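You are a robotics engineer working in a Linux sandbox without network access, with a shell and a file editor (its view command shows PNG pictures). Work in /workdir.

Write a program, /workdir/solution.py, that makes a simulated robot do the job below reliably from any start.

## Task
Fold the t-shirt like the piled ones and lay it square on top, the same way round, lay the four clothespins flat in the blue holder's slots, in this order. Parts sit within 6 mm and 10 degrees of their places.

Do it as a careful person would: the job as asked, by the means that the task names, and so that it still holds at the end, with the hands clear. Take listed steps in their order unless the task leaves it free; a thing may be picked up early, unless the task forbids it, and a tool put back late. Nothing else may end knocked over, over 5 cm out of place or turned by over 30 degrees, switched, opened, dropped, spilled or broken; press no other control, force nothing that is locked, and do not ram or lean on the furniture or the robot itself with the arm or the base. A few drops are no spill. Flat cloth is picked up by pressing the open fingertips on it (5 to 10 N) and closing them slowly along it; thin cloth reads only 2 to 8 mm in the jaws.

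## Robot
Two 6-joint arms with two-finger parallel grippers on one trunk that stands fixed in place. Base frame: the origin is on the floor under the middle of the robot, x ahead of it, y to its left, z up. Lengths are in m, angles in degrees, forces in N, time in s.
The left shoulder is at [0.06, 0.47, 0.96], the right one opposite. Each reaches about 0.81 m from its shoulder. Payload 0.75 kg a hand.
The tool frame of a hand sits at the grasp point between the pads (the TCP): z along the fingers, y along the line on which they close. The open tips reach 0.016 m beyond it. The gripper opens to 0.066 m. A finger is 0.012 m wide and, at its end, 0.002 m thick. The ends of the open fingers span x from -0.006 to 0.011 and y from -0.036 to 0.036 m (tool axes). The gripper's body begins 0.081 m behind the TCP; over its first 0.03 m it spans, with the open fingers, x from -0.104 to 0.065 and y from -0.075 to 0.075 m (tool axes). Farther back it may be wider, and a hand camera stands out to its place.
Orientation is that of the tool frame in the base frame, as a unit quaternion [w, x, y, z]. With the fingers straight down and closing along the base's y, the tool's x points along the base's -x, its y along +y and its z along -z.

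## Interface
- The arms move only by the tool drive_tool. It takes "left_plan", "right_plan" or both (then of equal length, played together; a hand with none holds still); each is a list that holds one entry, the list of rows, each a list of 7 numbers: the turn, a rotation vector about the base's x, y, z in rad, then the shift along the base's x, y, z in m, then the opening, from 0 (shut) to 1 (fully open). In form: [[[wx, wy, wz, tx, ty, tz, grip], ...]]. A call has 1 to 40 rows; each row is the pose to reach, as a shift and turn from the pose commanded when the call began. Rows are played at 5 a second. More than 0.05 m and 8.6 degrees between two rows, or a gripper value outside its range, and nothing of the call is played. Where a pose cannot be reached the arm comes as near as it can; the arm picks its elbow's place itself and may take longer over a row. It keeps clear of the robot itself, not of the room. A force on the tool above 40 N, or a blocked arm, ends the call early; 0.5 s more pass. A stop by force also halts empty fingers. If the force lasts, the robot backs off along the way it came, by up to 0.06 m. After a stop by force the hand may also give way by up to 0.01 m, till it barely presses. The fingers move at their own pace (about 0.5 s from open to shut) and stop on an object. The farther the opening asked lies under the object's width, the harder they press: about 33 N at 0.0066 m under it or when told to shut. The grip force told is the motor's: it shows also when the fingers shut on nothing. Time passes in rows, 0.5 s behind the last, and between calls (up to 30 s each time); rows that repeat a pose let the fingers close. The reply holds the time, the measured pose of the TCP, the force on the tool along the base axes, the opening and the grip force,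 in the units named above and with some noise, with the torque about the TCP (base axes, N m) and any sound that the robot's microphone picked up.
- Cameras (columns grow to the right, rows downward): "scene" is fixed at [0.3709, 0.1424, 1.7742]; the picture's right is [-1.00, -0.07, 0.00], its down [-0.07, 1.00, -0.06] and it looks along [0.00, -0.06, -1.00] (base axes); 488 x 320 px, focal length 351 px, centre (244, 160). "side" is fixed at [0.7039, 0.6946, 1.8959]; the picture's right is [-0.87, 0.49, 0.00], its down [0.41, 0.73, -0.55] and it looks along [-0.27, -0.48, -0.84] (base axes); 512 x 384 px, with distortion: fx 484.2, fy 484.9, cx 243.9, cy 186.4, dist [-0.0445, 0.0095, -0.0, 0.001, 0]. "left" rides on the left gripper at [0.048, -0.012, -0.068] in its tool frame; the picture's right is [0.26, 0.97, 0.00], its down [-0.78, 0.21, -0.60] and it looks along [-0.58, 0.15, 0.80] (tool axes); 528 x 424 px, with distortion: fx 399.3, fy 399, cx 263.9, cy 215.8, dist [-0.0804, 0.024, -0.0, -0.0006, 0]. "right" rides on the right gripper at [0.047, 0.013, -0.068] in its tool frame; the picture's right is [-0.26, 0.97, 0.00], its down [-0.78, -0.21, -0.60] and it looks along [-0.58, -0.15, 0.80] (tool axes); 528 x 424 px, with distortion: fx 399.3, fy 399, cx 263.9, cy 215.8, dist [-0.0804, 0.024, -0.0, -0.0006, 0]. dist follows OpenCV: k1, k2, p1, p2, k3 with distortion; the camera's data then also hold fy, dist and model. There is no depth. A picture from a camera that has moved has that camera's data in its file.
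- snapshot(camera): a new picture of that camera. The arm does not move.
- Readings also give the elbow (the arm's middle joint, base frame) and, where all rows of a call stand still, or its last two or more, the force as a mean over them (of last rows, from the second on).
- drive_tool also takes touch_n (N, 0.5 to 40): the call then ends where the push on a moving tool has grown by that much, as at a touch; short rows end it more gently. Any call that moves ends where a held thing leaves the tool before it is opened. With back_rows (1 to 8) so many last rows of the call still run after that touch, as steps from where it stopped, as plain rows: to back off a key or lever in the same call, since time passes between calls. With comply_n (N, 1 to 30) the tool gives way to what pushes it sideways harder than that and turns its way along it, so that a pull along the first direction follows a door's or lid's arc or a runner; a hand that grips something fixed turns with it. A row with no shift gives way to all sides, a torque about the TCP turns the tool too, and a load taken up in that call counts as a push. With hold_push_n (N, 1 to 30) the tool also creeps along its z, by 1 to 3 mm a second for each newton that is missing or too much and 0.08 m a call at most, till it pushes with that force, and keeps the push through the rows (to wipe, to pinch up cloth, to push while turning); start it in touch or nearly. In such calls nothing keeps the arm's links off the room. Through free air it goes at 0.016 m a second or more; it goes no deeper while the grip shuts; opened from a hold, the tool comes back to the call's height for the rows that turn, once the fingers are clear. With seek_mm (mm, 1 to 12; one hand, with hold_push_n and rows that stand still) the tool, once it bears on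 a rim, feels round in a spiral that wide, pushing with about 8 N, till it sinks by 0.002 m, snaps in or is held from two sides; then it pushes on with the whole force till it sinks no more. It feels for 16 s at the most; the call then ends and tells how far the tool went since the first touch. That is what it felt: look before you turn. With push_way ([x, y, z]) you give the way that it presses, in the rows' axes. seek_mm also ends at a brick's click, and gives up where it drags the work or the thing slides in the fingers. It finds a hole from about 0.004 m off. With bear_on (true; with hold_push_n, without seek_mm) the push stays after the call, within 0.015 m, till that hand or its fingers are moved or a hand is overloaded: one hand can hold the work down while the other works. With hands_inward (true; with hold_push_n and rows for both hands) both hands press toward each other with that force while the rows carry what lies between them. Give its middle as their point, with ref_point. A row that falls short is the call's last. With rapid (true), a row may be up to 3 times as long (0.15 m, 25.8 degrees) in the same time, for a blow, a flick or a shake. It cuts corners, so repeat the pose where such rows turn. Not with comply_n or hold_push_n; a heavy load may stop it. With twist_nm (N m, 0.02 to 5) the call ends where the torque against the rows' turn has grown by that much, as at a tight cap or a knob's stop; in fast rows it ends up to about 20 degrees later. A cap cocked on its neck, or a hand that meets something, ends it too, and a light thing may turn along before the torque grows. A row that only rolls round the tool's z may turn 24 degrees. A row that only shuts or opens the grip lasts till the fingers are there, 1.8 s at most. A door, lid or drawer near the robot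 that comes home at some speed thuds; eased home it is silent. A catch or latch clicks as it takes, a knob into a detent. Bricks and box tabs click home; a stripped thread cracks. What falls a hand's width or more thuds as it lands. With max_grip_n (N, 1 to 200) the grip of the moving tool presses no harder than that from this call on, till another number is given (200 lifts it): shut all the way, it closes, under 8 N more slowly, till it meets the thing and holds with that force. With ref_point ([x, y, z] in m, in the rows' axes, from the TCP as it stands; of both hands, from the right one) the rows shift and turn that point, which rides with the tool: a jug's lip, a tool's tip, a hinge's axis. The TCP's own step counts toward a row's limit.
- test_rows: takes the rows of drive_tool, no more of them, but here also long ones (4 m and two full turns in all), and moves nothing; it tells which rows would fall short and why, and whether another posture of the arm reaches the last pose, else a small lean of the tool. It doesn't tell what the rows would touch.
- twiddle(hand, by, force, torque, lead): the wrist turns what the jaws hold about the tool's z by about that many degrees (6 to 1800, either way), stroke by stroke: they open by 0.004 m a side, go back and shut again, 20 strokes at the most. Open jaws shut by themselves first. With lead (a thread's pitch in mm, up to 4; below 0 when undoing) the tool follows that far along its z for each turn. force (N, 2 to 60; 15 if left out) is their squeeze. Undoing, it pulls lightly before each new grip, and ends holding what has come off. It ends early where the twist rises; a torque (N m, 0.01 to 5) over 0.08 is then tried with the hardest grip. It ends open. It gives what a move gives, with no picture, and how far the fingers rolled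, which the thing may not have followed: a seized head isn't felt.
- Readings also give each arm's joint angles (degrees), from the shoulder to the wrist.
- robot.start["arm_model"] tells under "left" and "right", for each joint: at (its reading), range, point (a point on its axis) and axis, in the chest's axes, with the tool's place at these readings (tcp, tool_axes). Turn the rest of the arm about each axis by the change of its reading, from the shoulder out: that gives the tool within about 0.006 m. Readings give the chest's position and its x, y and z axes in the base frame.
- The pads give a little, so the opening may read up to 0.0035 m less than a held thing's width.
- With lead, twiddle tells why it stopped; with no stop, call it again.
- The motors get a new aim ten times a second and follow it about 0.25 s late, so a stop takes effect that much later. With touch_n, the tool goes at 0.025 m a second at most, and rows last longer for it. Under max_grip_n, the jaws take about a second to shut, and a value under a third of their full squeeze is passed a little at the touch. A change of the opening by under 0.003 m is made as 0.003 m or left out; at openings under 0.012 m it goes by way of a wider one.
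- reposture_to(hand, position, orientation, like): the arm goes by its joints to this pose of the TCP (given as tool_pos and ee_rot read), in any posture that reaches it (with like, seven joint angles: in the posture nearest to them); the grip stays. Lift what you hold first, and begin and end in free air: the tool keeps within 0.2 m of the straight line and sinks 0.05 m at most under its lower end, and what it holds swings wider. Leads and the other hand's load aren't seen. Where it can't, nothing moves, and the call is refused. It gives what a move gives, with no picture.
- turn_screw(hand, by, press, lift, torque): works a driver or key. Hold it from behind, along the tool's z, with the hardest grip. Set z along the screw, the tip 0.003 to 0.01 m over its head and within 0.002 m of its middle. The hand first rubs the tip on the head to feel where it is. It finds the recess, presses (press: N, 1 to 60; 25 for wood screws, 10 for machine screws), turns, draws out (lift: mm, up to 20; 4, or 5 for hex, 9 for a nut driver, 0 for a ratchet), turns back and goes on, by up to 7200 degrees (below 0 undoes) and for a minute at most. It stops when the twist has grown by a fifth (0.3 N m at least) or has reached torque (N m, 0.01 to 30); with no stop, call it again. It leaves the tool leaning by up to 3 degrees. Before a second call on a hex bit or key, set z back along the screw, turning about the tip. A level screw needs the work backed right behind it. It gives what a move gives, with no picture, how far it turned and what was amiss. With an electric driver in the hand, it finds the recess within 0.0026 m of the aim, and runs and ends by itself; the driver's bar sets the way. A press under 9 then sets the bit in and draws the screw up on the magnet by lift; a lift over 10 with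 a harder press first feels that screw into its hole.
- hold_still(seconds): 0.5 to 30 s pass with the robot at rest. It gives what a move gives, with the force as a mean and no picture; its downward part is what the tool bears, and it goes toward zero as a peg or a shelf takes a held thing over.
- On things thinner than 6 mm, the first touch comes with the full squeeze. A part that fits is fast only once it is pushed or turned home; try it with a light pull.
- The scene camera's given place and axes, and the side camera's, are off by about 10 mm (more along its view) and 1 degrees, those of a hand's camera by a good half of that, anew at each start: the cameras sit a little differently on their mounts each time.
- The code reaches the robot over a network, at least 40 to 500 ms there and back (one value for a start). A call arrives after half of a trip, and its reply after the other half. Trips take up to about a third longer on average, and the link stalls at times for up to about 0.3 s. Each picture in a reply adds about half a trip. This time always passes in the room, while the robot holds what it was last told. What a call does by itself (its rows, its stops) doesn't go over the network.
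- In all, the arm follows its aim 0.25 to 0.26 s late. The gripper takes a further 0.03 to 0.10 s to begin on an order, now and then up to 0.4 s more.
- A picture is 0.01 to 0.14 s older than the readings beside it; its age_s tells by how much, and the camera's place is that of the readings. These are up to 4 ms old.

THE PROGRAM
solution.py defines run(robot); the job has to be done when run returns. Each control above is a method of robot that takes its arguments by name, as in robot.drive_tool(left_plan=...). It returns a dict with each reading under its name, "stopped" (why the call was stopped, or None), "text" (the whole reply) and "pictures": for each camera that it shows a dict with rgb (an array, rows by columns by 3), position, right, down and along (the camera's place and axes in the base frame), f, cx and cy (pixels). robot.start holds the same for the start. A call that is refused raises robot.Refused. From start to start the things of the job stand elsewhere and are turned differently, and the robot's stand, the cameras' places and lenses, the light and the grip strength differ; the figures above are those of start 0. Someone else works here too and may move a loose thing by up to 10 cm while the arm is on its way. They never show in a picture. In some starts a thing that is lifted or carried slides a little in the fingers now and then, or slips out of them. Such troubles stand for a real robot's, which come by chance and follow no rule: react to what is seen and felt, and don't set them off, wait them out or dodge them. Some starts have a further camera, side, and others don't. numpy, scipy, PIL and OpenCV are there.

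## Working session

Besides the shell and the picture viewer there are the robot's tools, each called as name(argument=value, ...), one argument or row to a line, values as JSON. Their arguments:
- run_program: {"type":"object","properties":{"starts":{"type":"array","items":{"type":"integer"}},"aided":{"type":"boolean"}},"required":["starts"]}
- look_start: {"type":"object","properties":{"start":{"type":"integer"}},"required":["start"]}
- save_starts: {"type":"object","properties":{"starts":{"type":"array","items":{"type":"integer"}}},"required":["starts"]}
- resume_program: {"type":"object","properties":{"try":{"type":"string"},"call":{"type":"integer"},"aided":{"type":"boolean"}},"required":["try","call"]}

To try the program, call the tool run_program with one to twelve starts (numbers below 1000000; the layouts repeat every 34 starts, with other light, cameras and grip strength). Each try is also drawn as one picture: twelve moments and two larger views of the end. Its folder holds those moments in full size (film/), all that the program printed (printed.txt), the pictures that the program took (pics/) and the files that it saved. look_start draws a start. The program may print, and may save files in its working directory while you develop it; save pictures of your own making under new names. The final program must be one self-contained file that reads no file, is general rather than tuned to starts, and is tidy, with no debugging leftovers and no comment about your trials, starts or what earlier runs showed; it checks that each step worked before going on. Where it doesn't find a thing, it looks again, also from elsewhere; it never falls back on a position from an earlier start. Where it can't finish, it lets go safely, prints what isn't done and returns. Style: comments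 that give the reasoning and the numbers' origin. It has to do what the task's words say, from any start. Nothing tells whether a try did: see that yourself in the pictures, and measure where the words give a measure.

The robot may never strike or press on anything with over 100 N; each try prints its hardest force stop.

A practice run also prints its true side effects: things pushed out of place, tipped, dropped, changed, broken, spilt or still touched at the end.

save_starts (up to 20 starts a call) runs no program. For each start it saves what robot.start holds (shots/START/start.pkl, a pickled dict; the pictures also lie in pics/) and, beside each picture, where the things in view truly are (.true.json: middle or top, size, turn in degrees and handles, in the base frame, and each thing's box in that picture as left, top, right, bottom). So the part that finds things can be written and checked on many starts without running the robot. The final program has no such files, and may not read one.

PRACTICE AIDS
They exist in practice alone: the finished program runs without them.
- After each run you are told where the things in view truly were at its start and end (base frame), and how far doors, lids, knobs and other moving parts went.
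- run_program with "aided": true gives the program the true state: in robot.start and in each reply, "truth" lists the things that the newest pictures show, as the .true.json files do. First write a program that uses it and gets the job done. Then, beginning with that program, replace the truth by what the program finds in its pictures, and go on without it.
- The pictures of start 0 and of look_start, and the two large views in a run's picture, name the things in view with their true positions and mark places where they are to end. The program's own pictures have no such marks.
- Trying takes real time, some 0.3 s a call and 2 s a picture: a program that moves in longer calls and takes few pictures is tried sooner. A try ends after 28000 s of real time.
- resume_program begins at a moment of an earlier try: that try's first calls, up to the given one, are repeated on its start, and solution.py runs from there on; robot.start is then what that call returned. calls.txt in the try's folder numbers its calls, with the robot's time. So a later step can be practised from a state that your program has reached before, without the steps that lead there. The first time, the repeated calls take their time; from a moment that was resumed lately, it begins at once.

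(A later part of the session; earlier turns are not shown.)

```bash
cd /workdir; ls; wc -l dev/*.py
```

```text
build.py
chain.py
crop.py
dev
ids.json
lay.py
layouts.txt
log.txt
m.py
mock.py
mont.py
off.py
old
pics
runs
shots
show.py
solution.py
start0
t.py
   114 dev/base.py
    90 dev/cam.py
    53 dev/dbg.py
    22 dev/e1.py
    53 dev/e2.py
    45 dev/e3.py
    16 dev/e4.py
    26 dev/e5.py
   141 dev/f1_geom.py
   155 dev/f2_cam.py
   242 dev/f3_arm.py
    43 dev/f4_calib.py
   138 dev/f5_find.py
    72 dev/f6_survey.py
   316 dev/f7_cloth.py
   140 dev/f8_pins.py
    17 dev/kin.py
    44 dev/x1.py
    15 dev/x2.py
    81 dev/x3.py
    31 dev/x4.py
   120 dev/x5.py
   143 dev/x6.py
    39 dev/x7.py
    72 dev/x8.py
    92 dev/xc.py
    49 dev/xd.py
    70 dev/xe.py
    27 dev/y1.py
    27 dev/y2.py
    50 dev/y3.py
  2543 total
```

```bash
cd /workdir; cat dev/f1_geom.py dev/f2_cam.py dev/f3_arm.py
```

```text
from collections import namedtuple
from functools import cached_property

import cv2
import numpy as np
from scipy.optimize import least_squares
from scipy.spatial.transform import Rotation

# ---------------------------------------------------------------- geometry
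# Metres throughout. Headings and leans are in degrees, joint angles in radians.

TABLE = 0.74                                  # height of the table top
UP = np.array([0.0, 0.0, 1.0])
DOWN = np.diag([-1.0, 1.0, -1.0])             # tool axes, fingers down and closing along y
TIP = np.array([0.003, 0.0, 0.016])           # middle of the fingers' ends, tool frame
FULL_GAP = 0.066


class Unfinished(Exception):
    """A step that could not be done."""


def unit(heading):
    """Level unit vector with this heading."""
    return np.array([np.cos(np.radians(heading)), np.sin(np.radians(heading)), 0.0])


def heading_of(v):
    return float(np.degrees(np.arctan2(v[1], v[0])))


def wrap(angle, period=360.0):
    return (angle + period / 2) % period - period / 2


def turn(rotvec):
    return Rotation.from_rotvec(rotvec).as_matrix()


def rotvec(R):
    return Rotation.from_matrix(R).as_rotvec()


def about_y(a):
    return np.array([[np.cos(a), 0, np.sin(a)], [0, 1, 0], [-np.sin(a), 0, np.cos(a)]])


def about_z(a):
    return np.array([[np.cos(a), -np.sin(a), 0], [np.sin(a), np.cos(a), 0], [0, 0, 1]])


def tipped(lean, toward):
    """The turn that swings downward fingers by `lean` toward a heading."""
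    return turn(unit(toward - 90) * np.radians(lean))


def tool_axes(yaw, lean=0.0, toward=None):
    """Fingers down, the camera facing `yaw`, the jaws closing across it; then leaned."""
    return tipped(lean, yaw if toward is None else toward) @ about_z(np.radians(yaw)) @ DOWN


def blend(R0, R1, share):
    return turn(rotvec(R1 @ R0.T) * share) @ R0


class Frame:
    """A place on the table: u runs along its heading, v to the left of that."""

    def __init__(self, x, y, yaw):
        self.origin, self.yaw = np.array([x, y, TABLE]), yaw
        self.u, self.v = unit(yaw), unit(yaw + 90)

    def __call__(self, u, v, height=0.0):
        return self.origin + u * self.u + v * self.v + height * UP

    def local(self, points):
        return (np.asarray(points) - self.origin) @ np.stack([self.u, self.v], 1)

    def grid(self, half, step, height=0.0):
        """A level square of points round the origin: rows along u, columns along v."""
        line = np.arange(-round(half / step), round(half / step) + 1) * step
        return self(line[:, None, None], line[:, None], height)

    def shifted(self, u, v, yaw=0.0):
        return frame_at(self(u, v), self.yaw + yaw)


def frame_at(point, yaw):
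    return Frame(point[0], point[1], yaw)


def between(a, b, share):
    return frame_at(a.origin + (b.origin - a.origin) * share, a.yaw + wrap(b.yaw - a.yaw) * share)


def apart(a, b):
    """Distance of two points as seen from above."""
    return float(np.hypot(a[0] - b[0], a[1] - b[1]))


def nearest(frames, point, within):
    frame = min(frames, key=lambda frame: apart(frame.origin, point), default=None)
    return frame if frame and apart(frame.origin, point) < within else None


def signed_distance(points, polygon):
    """Distance of 2-D points from an anticlockwise polygon, negative inside."""
    side = np.roll(polygon, -1, 0) - polygon
    to = points[:, None] - polygon
    off = to - np.clip((to * side).sum(-1) / (side * side).sum(-1), 0, 1)[..., None] * side
    size = np.linalg.norm(off, axis=-1)
    each, k = np.arange(len(points)), size.argmin(1)
    return size[each, k] * np.sign(side[k, 1] * off[each, k, 0] - side[k, 0] * off[each, k, 1])


def box(length, width):
    """An anticlockwise rectangle about the origin."""
    return np.array([[1, -1], [1, 1], [-1, 1], [-1, -1]]) * [length / 2, width / 2]


def hull(points):
    """The anticlockwise convex polygon round points, as seen from above."""
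    return cv2.convexHull(np.array(points, np.float32)[:, :2].copy())[:, 0].astype(float)


def mirrored(half):
    """An anticlockwise polygon from its left half, given from back to front."""
    return np.array([(u, -v) for u, v in half] + [(u, v) for u, v in half[::-1] if v])


def robust_fit(misses, doubt, scales):
    """Least squares whose misses count less beyond each scale in turn; `doubt` holds the unknowns near 0."""
    x, doubt = np.zeros(len(doubt)), np.asarray(doubt)
    for scale in scales:
        for _ in range(4):
            miss = misses(x)
            slope = np.stack([misses(x + step) - miss for step in np.eye(len(x)) * 1e-5], 1) / 1e-5
            weight = 1 / (1 + (miss / scale) ** 2) / scale ** 2
            x = x - np.linalg.solve(slope.T @ (slope * weight[:, None]) + np.diag(doubt ** -2.0),
                                    slope.T @ (weight * miss) + x / doubt ** 2)
    return x
# ---------------------------------------------------------------- pictures

class Picture:
    """An image with its lens and the camera's place and axes (right, down, along)."""

    def __init__(self, data):
        self.rgb = data["rgb"]
        self.K = np.array([[data["f"], 0, data["cx"]], [0, data.get("fy", data["f"]), data["cy"]], [0, 0, 1]])
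        self.dist = np.array(data.get("dist", np.zeros(5)), float)
        self.place = np.array(data["position"], float)
        self.axes = Rotation.from_matrix(np.stack([data["right"], data["down"], data["along"]], 1)).as_matrix()
        self.hidden = np.zeros(self.rgb.shape[:2], bool)       # what the fingers cover

    def rays(self, pixels):
        """Rays through pixels, in the camera's own axes."""
        if not len(pixels):
            return np.zeros((0, 3))
        flat = cv2.undistortPoints(np.asarray(pixels, float).reshape(-1, 1, 2), self.K, self.dist).reshape(-1, 2)
        return np.c_[flat, np.ones(len(flat))]

    def pixels(self, points):
        seen = (np.asarray(points) - self.place) @ self.axes
        depth = np.maximum(seen[..., 2], 1e-3)
        x, y = seen[..., 0] / depth, seen[..., 1] / depth
        k1, k2, p1, p2, k3 = self.dist
        r2 = np.minimum(x * x + y * y, 1.5)            # the polynomial folds back far outside the frame
        gain = 1 + k1 * r2 + k2 * r2 ** 2 + k3 * r2 ** 3
        x, y = (x * gain + 2 * p1 * x * y + p2 * (r2 + 2 * x * x),
                y * gain + 2 * p2 * x * y + p1 * (r2 + 2 * y * y))
        return np.clip(np.stack([x, y], -1) * self.K.diagonal()[:2] + self.K[:2, 2], -1e4, 1e4)

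    def on_plane(self, pixels, z):
        return meet_plane(self.place, self.rays(pixels) @ self.axes.T, z)

    def sample(self, image, points):
        """What an image of this picture's size shows at a grid of points; 0 outside it."""
        at = self.pixels(points).astype(np.float32)
        return cv2.remap(image.astype(np.float32), at[..., 0], at[..., 1], cv2.INTER_LINEAR)

    def without(self, frame, polygon, height):
        """This picture, with an upright prism in it counted as hidden."""
        corners = self.pixels(np.array([frame(u, v, h) for u, v in polygon for h in (0, height)]))
        mask = cv2.fillConvexPoly(np.zeros(self.hidden.shape, np.uint8), cv2.convexHull(corners.astype(np.int32)), 1)
        self.hidden = self.hidden | grown(mask, 9)
        return self

    @cached_property
    def kinds(self):
        """Masks of cloth, holder, wood and bare table.

        Ratios of colours keep their values in shadow. In redness, cloth gives over 0.15, the table
        under 0.03 and the pins 0.06 to 0.1 more than the table. Only the holder is more blue than red.
        """
        r, g, b = cv2.split(cv2.GaussianBlur(self.rgb.astype(np.float32), (0, 0), 0.8))
        redness, blueness = (r - g) / (r + g + 30), (b - r) / (b + r + 30)
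        cloth, holder = (redness > 0.125) & (r > 50), blueness > 0.05
        table = (redness < 0.07) & (g > 50) & ~holder
        wood = redness > (np.median(redness[table]) if table.any() else 0.0) + 0.04
        wood &= ~grown(opened(redness > 0.17, 9), 9)           # cloth, with its blurred edge
        kinds = {"cloth": cloth, "holder": holder, "wood": wood, "table": table}
        return {kind: opened(mask, 3) & ~self.hidden for kind, mask in kinds.items()}

    def rim(self, kind):
        """Pixels along the line where a kind of thing meets bare table."""
        by_table = grown(self.kinds["table"], 7)
        by_table[:2], by_table[-2:], by_table[:, :2], by_table[:, -2:] = 0, 0, 0, 0
        found = [np.zeros((0, 2))]
        for contour in contours(self.kinds[kind], 150):
            along = np.roll(contour, -3, 0) - np.roll(contour, 3, 0)
            along = along / np.maximum(np.linalg.norm(along, axis=1), 1e-6)[:, None]
            # A contour runs through a thing's last pixels, about half a pixel inside its edge.
            edge = contour + 0.4 * np.c_[-along[:, 1], along[:, 0]]
            found.append(edge[by_table[contour[:, 1], contour[:, 0]]])
        return np.concatenate(found)

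    def cloth_edge(self, near, inward, height):
        """The point on a line through `near` where bare table gives way to cloth, or None if that does not show."""
        line, u = frame_at(near, inward), np.arange(-0.035, 0.035, 0.0005)
        points = line(u[:, None, None], np.linspace(-0.006, 0.006, 7)[:, None], height)
        cloth, table = (self.sample(self.kinds[kind], points).mean(1) > 0.5 for kind in ("cloth", "table"))
        first = cloth.argmax()
        if cloth[first] and table[max(first - 24, 0):first].any():     # up to 12 mm of deep shadow may lie between
            return line(u[first], 0)


def meet_plane(place, rays, z):
    return place + rays * ((z - place[2]) / np.minimum(rays[:, 2], -1e-3))[:, None]


def grown(mask, size):
    return cv2.dilate(mask.astype(np.uint8), np.ones((size, size), np.uint8)) > 0


def opened(mask, size):
    return cv2.morphologyEx(mask.astype(np.uint8), cv2.MORPH_OPEN, np.ones((size, size), np.uint8)) > 0


def contours(mask, least_area):
    found = cv2.findContours(mask.astype(np.uint8), cv2.RETR_EXTERNAL, cv2.CHAIN_APPROX_NONE)[0]
    return [contour[:, 0] for contour in found if cv2.contourArea(contour) > least_area]


def thinned(points, most):
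    return points[np.linspace(0, len(points) - 1, min(most, len(points))).astype(int)]


# The last 30 mm of a finger as the hand camera sees it (tool frame, y counted from the pad).
FINGER = np.array([[0.0134, 0.0144, -0.014], [0.008, -0.0002, 0.016],
                   [-0.0021, -0.0003, 0.016], [-0.0125, 0.0023, -0.014]])


def finger_mask(picture, mount, gap):
    """The pixels that the fingers cover: their edges run on straight to the picture's border."""
    mask = np.zeros(picture.rgb.shape[:2], np.uint8)
    for side in (-1, 1):
        seen = ((FINGER + [0, gap / 2, 0]) * [1, side, 1] - mount[0]) @ mount[1]
        corners = picture.pixels(picture.place + seen @ picture.axes.T)
        corners[[0, 3]] += 12 * (corners[[0, 3]] - corners[[1, 2]])
        cv2.fillPoly(mask, [corners.astype(np.int32)], 1)
    return grown(mask, 9)


def fit_mount(picture, place, axes, gap):
    """The hand camera's true place and axes in the tool frame, from the dark fingers' outline.

    Also gives how many outline pixels lie within 1.5 px of the fitted fingers.
    """
    value = cv2.GaussianBlur(picture.rgb.max(2).astype(np.float32), (0, 0), 0.8)
    high, low = cv2.dilate(value, np.ones((9, 9))), cv2.erode(value, np.ones((9, 9)))
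    dark = (value < 75) | ((high - low > 70) & (value < (high + low) / 2) & (low < 60))
    rim = np.concatenate(contours(opened(dark, 3), 3000) + [np.zeros((0, 2), int)])
    rim = rim[(high[rim[:, 1], rim[:, 0]] > 110) & (rim.min(1) > 3) & (rim[:, 0] < value.shape[1] - 4)]
    if len(rim) < 100:
        return place, axes, 0
    seen, focal = picture.rays(rim)[:, :2], picture.K[0, 0]

    def view(x, points):
        p = (points - place - x[:3]) @ turn(x[3:]) @ axes
        return p[:, :2] / p[:, 2:]

    def misses(x, seen):
        both = np.array([signed_distance(seen, view(x, (FINGER + [0, gap / 2, 0]) * [1, s, 1])[::-s])
                         for s in (-1, 1)])
        return both[abs(both).argmin(0), np.arange(len(seen))] * focal

    x = np.zeros(6)
    for gate, scale in ((60, 10), (25, 5), (10, 2), (4, 1)):
        tips = view(x, np.array([[0, -gap / 2, TIP[2]], [0, gap / 2, TIP[2]]]))
        near = np.linalg.norm(seen[:, None] - tips, axis=-1).min(1) * focal < 85
        used = seen[near & (abs(misses(x, seen)) < gate)]
        # Two fingertips fix the camera's place far better than its turn, which is held back.
        x = least_squares(lambda x: np.r_[misses(x, used), x[:3] / 0.005, x[3:] / 0.003], x,
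                          loss="soft_l1", f_scale=scale, x_scale=0.005).x
    return place + x[:3], turn(x[3:]) @ axes, int((abs(misses(x, used)) < 1.5).sum())

# ---------------------------------------------------------------- arms

# Both arms, from robot.start["arm_model"]: the shoulder turns and pitches, the elbow
# pitches, the wrist rolls, pitches and rolls. The rolls of the left arm are mirrored.
SHOULDER = {"left": np.array([0.06, 0.47, 0.96]), "right": np.array([0.06, -0.47, 0.96])}
MIRROR = {"left": -1.0, "right": 1.0}
UPPER_ARM, FOREARM, HAND = np.array([0.06, 0.0, 0.3]), 0.3, 0.2
SHOULDER_STOP = np.radians(70)


def forward(side, q):
    """Fingertip and tool axes at six joint angles."""
    m = MIRROR[side]
    upper = about_z(m * q[0]) @ about_y(q[1])
    fore = upper @ about_y(q[2])
    R = fore @ about_z(m * q[3]) @ about_y(q[4]) @ about_z(m * q[5])
    return SHOULDER[side] + upper @ UPPER_ARM + fore[:, 2] * FOREARM + R @ (TIP + HAND * UP), R


def inverse(side, tip, R, near):
    """Joint angles for a pose, with the elbow up and the wrist's two rolls close to those of `near`."""
    m = MIRROR[side]
    wrist = tip - R @ (TIP + HAND * UP) - SHOULDER[side]
    swing, out = np.arctan2(wrist[1], wrist[0]), np.hypot(wrist[0], wrist[1])
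    a, b, crook = np.linalg.norm(UPPER_ARM), FOREARM, np.arctan2(UPPER_ARM[0], UPPER_ARM[2])
    bend = np.arccos(np.clip((wrist @ wrist - a * a - b * b) / (2 * a * b), -1, 1))
    pitch = np.arctan2(out, wrist[2]) - np.arctan2(b * np.sin(bend), a + b * np.cos(bend)) - crook
    W = (about_z(swing) @ about_y(pitch + bend + crook) @ about_z(m * near[3])).T @ R
    # With the wrist straight to within a few degrees the pose says nothing of the forearm's roll: it stays.
    x, y = W[:2, 2]
    roll = np.arctan2(2 * x * y, x * x - y * y + max(0.06 ** 2 - x * x - y * y, 0)) / 2
    W = about_z(roll).T @ W
    nod = np.arctan2(W[0, 2], W[2, 2])
    W = about_y(nod).T @ W
    last = near[5] + wrap(m * np.arctan2(W[1, 0], W[0, 0]) - near[5], 2 * np.pi)
    return np.array([m * swing, pitch, bend + crook, near[3] + m * roll, nod, last])


# Friction makes each joint stop short of its command by about this much, in the way it last moved.
DEAD_BAND = np.radians([0.35, 0.58, 0.42, 0.22, 0.22, 0.35])
ROW_STEP, ROW_TURN = 0.036, 6.5        # leaves room under drive_tool's 0.05 m and 8.6 degrees for the above


class Arm:
    """One arm, moved in true fingertip poses: its joints' errors and friction are allowed for."""

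    def __init__(self, robot, side, reading):
        self.robot, self.side = robot, side
        self.reading = reading         # the newest readings, shared by both arms
        self.grip = float(np.clip(self.gap / FULL_GAP, 0, 1))
        self.offsets = np.zeros(6)     # true minus read joint angles
        self.shift = np.zeros(3)       # true minus told place of the shoulder
        self.slack = np.zeros(6)       # how far each joint's command is ahead of the joint
        self.mount = None              # the hand camera's place and axes in the tool frame, once calibrated

    @property
    def gap(self):
        return self.reading[self.side + "_finger_gap"]

    @property
    def force(self):
        return np.array(self.reading[self.side + "_contact_force"])

    def read_pose(self):
        w, x, y, z = self.reading[self.side + "_ee_rot"]
        R = Rotation.from_quat([x, y, z, w]).as_matrix()
        return np.array(self.reading[self.side + "_tool_pos"]) + R @ TIP, R

    @property
    def joints(self):
        told = np.radians(self.reading[self.side + "_joint angles"])[[0, 1, 3, 4, 5, 6]]
        return inverse(self.side, *self.read_pose(), told)      # finer than the told angles

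    def pose_at(self, q):
        """The true pose at read joint angles."""
        tip, R = forward(self.side, q + self.offsets)
        return tip + self.shift, R

    def joints_at(self, tip, R, near):
        return inverse(self.side, tip - self.shift, R, near + self.offsets) - self.offsets

    @property
    def tip(self):
        return self.pose_at(self.joints)[0]

    @property
    def axes(self):
        return self.pose_at(self.joints)[1]

    def away(self, point):
        """The heading from the shoulder to a point."""
        return heading_of(point - SHOULDER[self.side])

    def distance(self, point):
        return apart(point, SHOULDER[self.side])

    def easy_yaw(self, point, yaw):
        """Of `yaw` and its opposite, the one that keeps the last joint far from its stops."""
        return self.away(point) + wrap(yaw - self.away(point), 180)

    def spare(self, tip, R):
        """How much farther out the wrist could go. Low down, the shoulder's stop sets the limit."""
        wrist = tip - R @ (TIP + HAND * UP) - SHOULDER[self.side] - self.shift
        out, height = np.hypot(wrist[0], wrist[1]), wrist[2]
        elbow = about_y(SHOULDER_STOP + self.offsets[1]) @ UPPER_ARM
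        if height < 0.09:
            return elbow[0] + np.sqrt(max(FOREARM ** 2 - (height - elbow[2]) ** 2, 0)) - out - 0.004
        return np.linalg.norm(UPPER_ARM) + FOREARM - 0.008 - np.hypot(out, height)

    def first_reachable(self, poses, margin=0.015):
        """The first of some poses with this much reach to spare, else the one with the most."""
        return max(poses, key=lambda pose: min(self.spare(*pose), margin))

    def reaching(self, tip, R):
        """This pose, its fingers swung as little as it takes toward the slant that reaches farthest."""
        farthest = tipped(64, self.away(tip)) @ -UP
        axis = np.cross(R[:, 2], farthest)
        swing = axis / max(np.linalg.norm(axis), 1e-9) * np.arctan2(np.linalg.norm(axis), R[:, 2] @ farthest)
        return self.first_reachable([(tip, turn(swing * share) @ R) for share in np.linspace(0, 1, 65)], 0.012)

    def rows_for(self, poses, grips):
        """drive_tool's rows for true poses; the joint commands and slack that they end on; where each joint last turned."""
        q, slack, rows = self.joints, self.slack, []
        tip0, R0 = forward(self.side, q + slack)
        last, last_R, turned_at = tip0 - R0 @ TIP, R0, q
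        for pose, opening in zip(poses, grips):
            goal = self.joints_at(*pose, q)
            ahead = np.where(abs(goal - q) > np.radians(0.04), np.sign(goal - q) * DEAD_BAND, slack)
            turned_at = np.where(ahead * slack <= 0, q, turned_at)
            q, slack = goal, ahead
            tip, R = forward(self.side, q + slack)
            # Where friction or a joint's stop asks for more than one row may do, later rows catch up.
            step, swing = tip - R @ TIP - last, rotvec(R @ last_R.T)
            last = last + step * min(1, 0.048 / max(np.linalg.norm(step), 1e-9))
            last_R = turn(swing * min(1, np.radians(8.3) / max(np.linalg.norm(swing), 1e-9))) @ last_R
            rows.append([*rotvec(last_R @ R0.T), *(last - tip0 + R0 @ TIP), opening])
        return rows, (q + slack, slack, turned_at)

    def note_slack(self, command, slack, turned_at):
        """A joint that has clearly moved on trails by its whole dead band; any other by what is left over."""
        moving = (self.joints - turned_at) * np.sign(slack) > np.radians(0.3)
        self.slack = np.where(moving, slack, np.clip(command - self.joints, -DEAD_BAND, DEAD_BAND))

    def send(self, rows, **options):
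        return play({self: rows}, **options)

    def move(self, way, grip=None, pace=1.0, **options):
        return move({self: way}, grip, pace, **options)

    def set_gap(self, gap, **options):
        """Open or shut the jaws where they are. A call may end early as cloth shifts in them, so it is repeated."""
        for _ in range(3):
            if self.send([[0] * 6 + [min(gap / FULL_GAP, 1)]] * 2, **options):
                break

    def lower(self, tip, R, heights):
        """Down to these heights over a pose, a call each: every step takes out the last one's error
        without a joint having to turn back."""
        for height in heights:
            self.move([(tip + UP * height, R)])

    def travel(self, tip, R, grip=None):
        """Through free air by the joints, which keeps the wrist's rolls off their stops, and not lower than need be."""
        start, goal = self.joints, self.joints_at(tip, R, np.zeros(6))
        way, floor = [], min(self.tip[2], tip[2])
        for share in np.linspace(0, 1, int(np.degrees(abs(goal - start)).max() / 12) + 2)[1:]:
            point, axes = self.pose_at(start + (goal - start) * share)
            way.append((np.r_[point[:2], max(point[2], floor)], axes))
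        return self.move(way, grip)

    def rise(self, height):
        """Straight up to at least this height over the table."""
        tip = np.r_[self.tip[:2], TABLE + height]
        if tip[2] > self.tip[2] + 0.005:
            self.move([self.reaching(tip, self.axes)])

    def park(self):
        """Out of the other arm's way and of the cameras' view."""
        self.rise(0.14)
        self.travel(SHOULDER[self.side] + [0.26, -0.02 * MIRROR[self.side], 0.06], tool_axes(0), 1.0)

    def look(self):
        """A new picture from the hand camera, placed where the camera truly is."""
        self.reading.update(self.robot.snapshot(camera=self.side))
        picture = Picture(self.reading["pictures"][self.side])
        tip, R = self.read_pose()
        picture.side, picture.joints, picture.gap = self.side, self.joints, self.gap
        picture.given_mount = R.T @ (picture.place - tip) + TIP, R.T @ picture.axes
        if self.mount:
            picture.place, picture.axes = self.camera_at(picture.joints)
            picture.hidden = finger_mask(picture, self.mount, self.gap)
        return picture

    def camera_at(self, q):
        tip, R = self.pose_at(q)
        return tip + R @ (self.mount[0] - TIP), R @ self.mount[1]

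    def view(self, spot, distance, yaw, lean=-15, grip=1.0):
        """A picture that shows a spot from this distance, in the part that the open fingers leave free.

        The spot lies 25 degrees off the fingers' way, so a lean of -25 looks straight down.
        """
        camera = self.mount[0] - TIP if self.mount else np.array([0.045, 0.012 * MIRROR[self.side], -0.084])
        sight = camera + ([0.006, 0, 0] - camera) * distance / 0.093       # between the fingertips, just short of them
        choice = [tipped(more, self.away(spot)) @ tool_axes(yaw, lean) for more in range(0, 61, 2)]
        self.travel(*self.first_reachable([(spot - R @ sight, R) for R in choice], 0.02), grip)
        return self.look()


def play(plans, **options):
    """Play each arm's rows of turn, shift and opening together. True if they ran to their end."""
    lead = next(iter(plans))
    lead.reading.update(lead.robot.drive_tool(
        **{arm.side + "_plan": [np.array(rows, float).tolist()] for arm, rows in plans.items()}, **options))
    for arm, rows in plans.items():
        arm.grip = float(rows[-1][6])
        if lead.reading["stopped"]:
            arm.slack = np.zeros(6)    # a stop sets the command to where the tool got
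    return not lead.reading["stopped"]


def move(ways, grip=None, pace=1.0, **options):
    """Take arms through poses (tip, axes) in step and in straight lines; the opening goes evenly to `grip`."""
    poses = {arm: [(arm.tip, arm.axes)] for arm in ways}
    for goals in zip(*ways.values()):
        legs = [(arm, *poses[arm][-1], *goal) for arm, goal in zip(ways, goals)]
        n = 1
        for _, tip0, R0, tip, R in legs:
            swing = np.linalg.norm(rotvec(R @ R0.T))
            rows = max((np.linalg.norm(tip - tip0) + TIP[2] * swing) / ROW_STEP, np.degrees(swing) / ROW_TURN)
            n = max(n, int(rows / pace) + 1)
        for arm, tip0, R0, tip, R in legs:
            poses[arm] += [(tip0 + (tip - tip0) * k / n, blend(R0, R, k / n)) for k in range(1, n + 1)]
    count = len(next(iter(poses.values())))
    grips = {arm: np.linspace(arm.grip, arm.grip if grip is None else grip, count) for arm in ways}
    for first in range(1, count, 40):
        plans = {arm: arm.rows_for(poses[arm][first:first + 40], grips[arm][first:]) for arm in ways}
        if not play({arm: rows for arm, (rows, _) in plans.items()}, **options):
            return False
        for arm, (_, end) in plans.items():
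            arm.note_slack(*end)
    return True
```

```bash
cd /workdir; cat dev/f4_calib.py dev/f5_find.py dev/f6_survey.py
```

```text
# ---------------------------------------------------------------- the flat shirt, and calibration on it

# Half the outline of the flat shirt as (u from the hem, v from its middle line), measured in the
# hand camera's pictures: hem corner, armpit, the cuff's two ends, shoulder, collar, nape.
SHIRT = mirrored([(0.0, 0.166), (0.265, 0.166), (0.250, 0.204), (0.342, 0.261), (0.3995, 0.163),
                  (0.438, 0.067), (0.449, 0.054), (0.436, 0.026), (0.434, 0.0)])
RIM = 0.003                            # height of the flat shirt's rim

# What is expected of each unknown: six joint offsets, the hand camera's turn about the fingertips,
# and the fingertip's error at HOME. The readings are good to a few millimetres there, whatever the offsets.
ARM_DOUBT = np.r_[np.radians([0.8, 0.6, 0.7, 2.5, 2.5, 2.5, 0.4, 0.4, 0.05]), 0.0025, 0.0015, 0.0025]
HOME = inverse("right", np.array([0.48, -0.42, 0.78]), DOWN, np.zeros(6))


def calibrate(arms, pictures, shirt):
    """Fit the arms' errors, and the shirt's place, to hand pictures of the flat shirt.

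    The offsets, a few degrees at the wrist, hardly change during a job, so one fit serves all of it.
    Returns the shirt's frame and each picture's median miss.
    """
    mounts = {arm: max((fit_mount(p, *p.given_mount, p.gap) for p in pictures if p.side == arm.side),
                       key=lambda fitted: fitted[2]) for arm in arms}
    by_side = {arm.side: arm for arm in arms}
    for p in pictures:
        p.hidden = finger_mask(p, mounts[by_side[p.side]], p.gap)
    rims = [p.rays(thinned(p.rim("cloth"), 80)) for p in pictures]

    def misses(x):
        """Sets the arms' errors. For each picture, how far its rim then lies off the outline, as an angle."""
        for arm, own in zip(arms, x[3:].reshape(len(arms), -1)):
            arm.offsets, tilt = own[:6], turn(own[6:9])
            arm.shift = own[9:] + forward(arm.side, HOME)[0] - forward(arm.side, HOME + arm.offsets)[0]
            arm.mount = TIP + tilt @ (mounts[arm][0] - TIP), tilt @ mounts[arm][1]
        frame, found = shirt.shifted(x[0], x[1], np.degrees(x[2])), []
        for p, rays in zip(pictures, rims):
            place, axes = by_side[p.side].camera_at(p.joints)
            points = meet_plane(place, rays @ axes.T, TABLE + RIM)
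            found.append(signed_distance(frame.local(points), SHIRT) / np.linalg.norm(points - place, axis=1))
        return found

    doubt = np.concatenate([[0.05, 0.05, 0.1]] + [ARM_DOUBT] * len(arms))
    x = robust_fit(lambda x: np.concatenate(misses(x)), doubt, (0.1, 0.05, 0.025, 0.012, 0.008))
    return shirt.shifted(x[0], x[1], np.degrees(x[2])), [np.median(abs(miss)) for miss in misses(x) if len(miss)]
# ---------------------------------------------------------------- finding things

# Lengths and widths, measured in the hand camera's pictures. A pin's and a slot's u runs along
# them, the holder's across its slots, and the pile's toward the collars.
PIN, PIN_TOP = box(0.084, 0.016), 0.016
HOLDER, HOLDER_TOP = box(0.132, 0.106), 0.013
SLOT_PITCH, SLOT_FLOOR = 0.0333, 0.006
PILE = mirrored([(-0.112, 0.0), (-0.109, 0.06), (-0.102, 0.082), (-0.09, 0.088), (0.0, 0.0915), (0.088, 0.09),
                 (0.099, 0.065), (0.109, 0.048), (0.098, 0.02), (0.096, 0.0)])
PILE_TOP, PILE_RIM = 0.042, 0.03       # its height, and that of the upper shirt's rounded edge
WORKSPACE, WORKSPACE_HALF = Frame(0.5, 0.1, 0), 0.65       # a square that holds all the table within reach


def match_shape(inside, outside, area, step, polygon, band, yaws):
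    """How well a shape fits at each cell of a map round the frame `area`, and at each yaw.

    The score is the mean of `inside` within the shape plus that of `outside` in a band round it.
    Returns a function that gives the best frame and its score, and then strikes that place out.
    """
    plain = Frame(0, 0, 0)
    cells = plain.grid(np.linalg.norm(polygon, axis=1).max() + band + step, step)
    scores = []
    for yaw in yaws:
        off = signed_distance(Frame(0, 0, yaw).local(cells.reshape(-1, 3)), polygon).reshape(len(cells), -1)
        parts = (inside, off <= 0), (outside, (off > band / 3) & (off <= band))
        scores.append(sum(cv2.filter2D(image, -1, (part / part.sum()).astype(np.float32),
                                       borderType=cv2.BORDER_CONSTANT) for image, part in parts))
    best, which = np.max(scores, 0), np.argmax(scores, 0)
    places = area.grid(len(best) // 2 * step, step)

    def next_best():
        cell = np.unravel_index(best.argmax(), best.shape)
        frame, score = frame_at(places[cell], area.yaw + yaws[which[cell]]), float(best[cell])
        best[(abs(frame.local(places)) < abs(polygon).max(0) * 1.5).all(-1)] = -1
        return frame, score

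    return next_best


def evidence(pictures, kind, points):
    """A map that is 1 where the pictures show a kind of thing, -1 on bare table and 0 where neither is seen."""
    maps = [p.sample(p.kinds[kind] * 1.0 - (p.kinds["table"] & ~p.kinds[kind]), points) for p in pictures]
    return np.sum(maps, 0) / np.maximum(np.sum(np.abs(maps), 0), 1)


def fit_outline(pictures, kind, frame, polygon, heights, gate=0.025, reach=1.0, stretch=(0.0, 0.0)):
    """Move a frame till an upright prism in it has the outline that the pictures show within `reach` of it.

    `stretch` is the share by which the prism's length and width may differ. The frame that is returned
    has the fitted `outline`, and as `support` the length of it that is seen to fit to 4 mm.
    """
    rim = np.concatenate([[p.on_plane(p.rim(kind), TABLE + h) for h in heights] for p in pictures], 1)
    rim = rim[:, np.linalg.norm(frame.local(rim[0]), axis=1) < reach]

    def moved(x):
        fitted = frame.shifted(x[0], x[1], np.degrees(x[2]))
        fitted.outline = polygon * (1 + x[3:])
        return fitted

    def misses(fitted, rim):
        return np.min([signed_distance(fitted.local(level), fitted.outline) for level in rim], 0)

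    rim = rim[:, abs(misses(moved(np.zeros(5)), rim)) < gate]
    used = rim[:, thinned(np.arange(rim.shape[1]), 250)]
    doubt = np.r_[gate, gate, 0.15, np.maximum(stretch, 1e-4)]
    fitted = moved(robust_fit(lambda x: misses(moved(x), used), doubt, (gate * 0.6, gate * 0.25, 0.003)))
    fitting = rim[0, abs(misses(fitted, rim)) < 0.004]
    fitted.support = len(np.unique((fitting // 0.005), axis=0)) * 0.004    # a line runs about 4 mm through a 5 mm cell
    return fitted


def locate(pictures, kind, polygon, height, yaws, least, step=0.006, ignored=None):
    """The frame where a shape fits the pictures best, or None if its score is under `least`.

    A shape in full view scores 2. `ignored` is the frame of a flat shirt that is left out of the search.
    """
    points = WORKSPACE.grid(WORKSPACE_HALF, step, height)
    seen = evidence(pictures, kind, points)
    if ignored:
        seen[signed_distance(ignored.local(points.reshape(-1, 3)), SHIRT).reshape(seen.shape) < 0.02] = -1
    frame, score = match_shape(seen, -seen, WORKSPACE, step, polygon, 5 * step, yaws)()
    return frame if score > least else None


def find_shirt(pictures):
    """The flat shirt's frame, at the middle of its hem and pointing to its collar, or None."""
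    middle = np.array([0.22, 0.0])
    if frame := locate(pictures, "cloth", SHIRT - middle, RIM, range(-45, 46, 5), 0.8, 0.008):
        return fit_outline(pictures, "cloth", frame, SHIRT - middle, [RIM]).shifted(*-middle)


def find_pile(pictures, shirt):
    """The pile's rough frame, which may be the wrong way round, or None."""
    return locate(pictures, "cloth", PILE, PILE_RIM, range(-90, 90, 5), 1.45, ignored=shirt)


def find_holder(pictures):
    """The holder's frame, or None."""
    if frame := locate(pictures, "holder", HOLDER, 0.008, range(-90, 90, 6), 1.1, 0.004):
        return fit_outline(pictures, "holder", frame, HOLDER, [0.001, HOLDER_TOP])


def slots_of(holder):
    return [holder.shifted(SLOT_PITCH * k, 0, 90) for k in (-1.5, -0.5, 0.5, 1.5)]


def measure_pin(picture, pin, height):
    """The middle and axis of the wood round a frame, or None unless that has a pin's size."""
    step = 0.0005
    for _ in range(4):
        wood = picture.sample(picture.kinds["wood"], pin.grid(0.06, step, height + PIN_TOP / 2)) > 0.5
        line = np.linspace(-0.06, 0.06, len(wood))
        wood[:, abs(line) > 0.0145] = False
        rows = np.flatnonzero(wood.any(1))
        rows = max(np.split(rows, np.flatnonzero(np.diff(rows) * step > 0.004) + 1), key=len)
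        if wood[rows].sum() * step ** 2 < 0.0006:              # half of what a pin covers
            return None
        low, high = line[wood[rows].argmax(1)], -line[wood[rows, ::-1].argmax(1)]
        # Medians over each half are not misled by the end of a neighbour.
        back, front = (np.median(half) for half in np.array_split((low + high) / 2, 2))
        length = (rows[-1] - rows[0]) * step
        swing = np.degrees(np.arctan2(front - back, length / 2))
        pin = pin.shifted((line[rows[0]] + line[rows[-1]]) / 2, (back + front) / 2, swing)
    straight = np.percentile(abs(low + high) / 2, 65) < 0.0025
    return pin if straight and 0.074 < length < 0.104 and 0.011 < np.median(high - low) < 0.025 else None


def find_pins(picture, near, half, height=0.0):
    """Frames of the pins that show whole within `half` of a point, lying `height` above the table."""
    area, kinds = frame_at(near, 0), picture.kinds
    wood, clear = (picture.sample(mask, area.grid(half, 0.002, height + PIN_TOP / 2))
                   for mask in (kinds["wood"], grown(kinds["table"] | kinds["holder"], 5) & ~kinds["wood"]))
    next_best, pins = match_shape(wood, clear, area, 0.002, PIN, 0.014, range(-90, 90, 6)), []
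    while (match := next_best())[1] > 1.25:
        pin = measure_pin(picture, match[0], height)
        if pin and not nearest(pins, pin.origin, 0.018):
            pins.append(pin)
    return pins
# ---------------------------------------------------------------- the survey

# Views of the flat shirt as (u, v, distance, yaw, lean). They differ widely in the wrist's three
# angles, which is what tells the joints' offsets apart.
SHIRT_VIEWS = {
    "left": [(0.2, 0, 0.42, -15, -10), (0.25, 0.1, 0.3, -60, 0), (0.1, -0.05, 0.3, -90, -20),
             (0.3, -0.17, 0.25, -20, 20), (0.28, 0.1, 0.3, 60, 0), (0.02, 0.12, 0.2, 80, -10)],
    "right": [(0.2, -0.1, 0.45, 45, 10), (0.3, -0.2, 0.3, 40, 25), (0.2, -0.1, 0.45, 80, 10),
              (0.05, -0.12, 0.3, 130, 0), (0.02, -0.16, 0.2, 50, 0)]}

# Views that between them cover the table on the shirt's right, as (u, v, yaw).
TABLE_VIEWS = [(0.02, -0.3, 10), (0.3, -0.45, 20), (0.02, -0.48, 0), (0.2, -0.28, 40), (0.25, -0.55, -10),
               (0.05, -0.4, 90), (0.15, -0.55, 90), (0.2, -0.4, -40), (0.1, -0.12, 60), (-0.08, -0.36, 45)]


def survey_shirt(robot, left, right):
    """Find the flat shirt and calibrate both arms on it. Returns its frame."""
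    right.park()
    left.park()
    pictures = [Picture(robot.snapshot(camera="scene")["pictures"]["scene"])]
    for spot in ([0.45, 0.3], [0.5, 0.0], [0.65, 0.45], None):
        if shirt := find_shirt(pictures):
            break
        if spot is None:
            raise Unfinished("no flat shirt found")
        pictures.append(left.view(np.array([*spot, TABLE]), 0.45, -30, 0))
    pictures = []
    for arm in (right, left):
        pictures += [arm.view(shirt(u, v), *how) for u, v, *how in SHIRT_VIEWS[arm.side]]
        arm.park()
    shirt, misses = calibrate([left, right], pictures, shirt)
    if np.median(misses) > 0.008:      # a good fit leaves about 0.002 rad
        raise Unfinished("the shirt's outline does not fit the pictures")
    return shirt


def scan(right, shirt):
    """Look at the table from one place after another. Yields all pictures so far after each."""
    pictures = []
    for u, v, yaw in TABLE_VIEWS:
        right.rise(0.14)
        pictures.append(right.view(shirt(u, v), 0.4, yaw, -8))
        yield pictures


def pins_in(pictures):
    """All pins that the pictures show, each as the newest picture has it."""
    pins = []
    for picture in pictures[::-1]:
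        if not hasattr(picture, "pins"):
            picture.pins = find_pins(picture, picture.on_plane([[264, 170]], TABLE)[0], 0.32)
        pins += [pin for pin in picture.pins if not nearest(pins, pin.origin, 0.018)]
    return pins


def measure_pile(right, pile):
    """The pile's frame from two views of it. The edges that face away from the camera show best."""
    pictures = [right.view(pile(-0.04, 0, PILE_TOP), 0.36, pile.yaw + yaw, -20) for yaw in (0, 75)]
    fits = [fit_outline(pictures, "cloth", pile.shifted(0, 0, yaw), PILE, [PILE_RIM]) for yaw in (0, 180)]
    return max(fits, key=lambda fitted: fitted.support)        # the neckline's hollow tells which way round it lies


def survey_table(right, shirt):
    """The frames of the pile, the holder and the pins."""
    pile = holder = None
    for pictures in scan(right, shirt):
        pile, holder = pile or find_pile(pictures, shirt), find_holder(pictures)
        if pile and holder and len(pins_in(pictures)) >= 4:
            break
    if not pile or not holder:
        raise Unfinished("the pile or the holder was not found")
    return measure_pile(right, pile), holder, pins_in(pictures)
```

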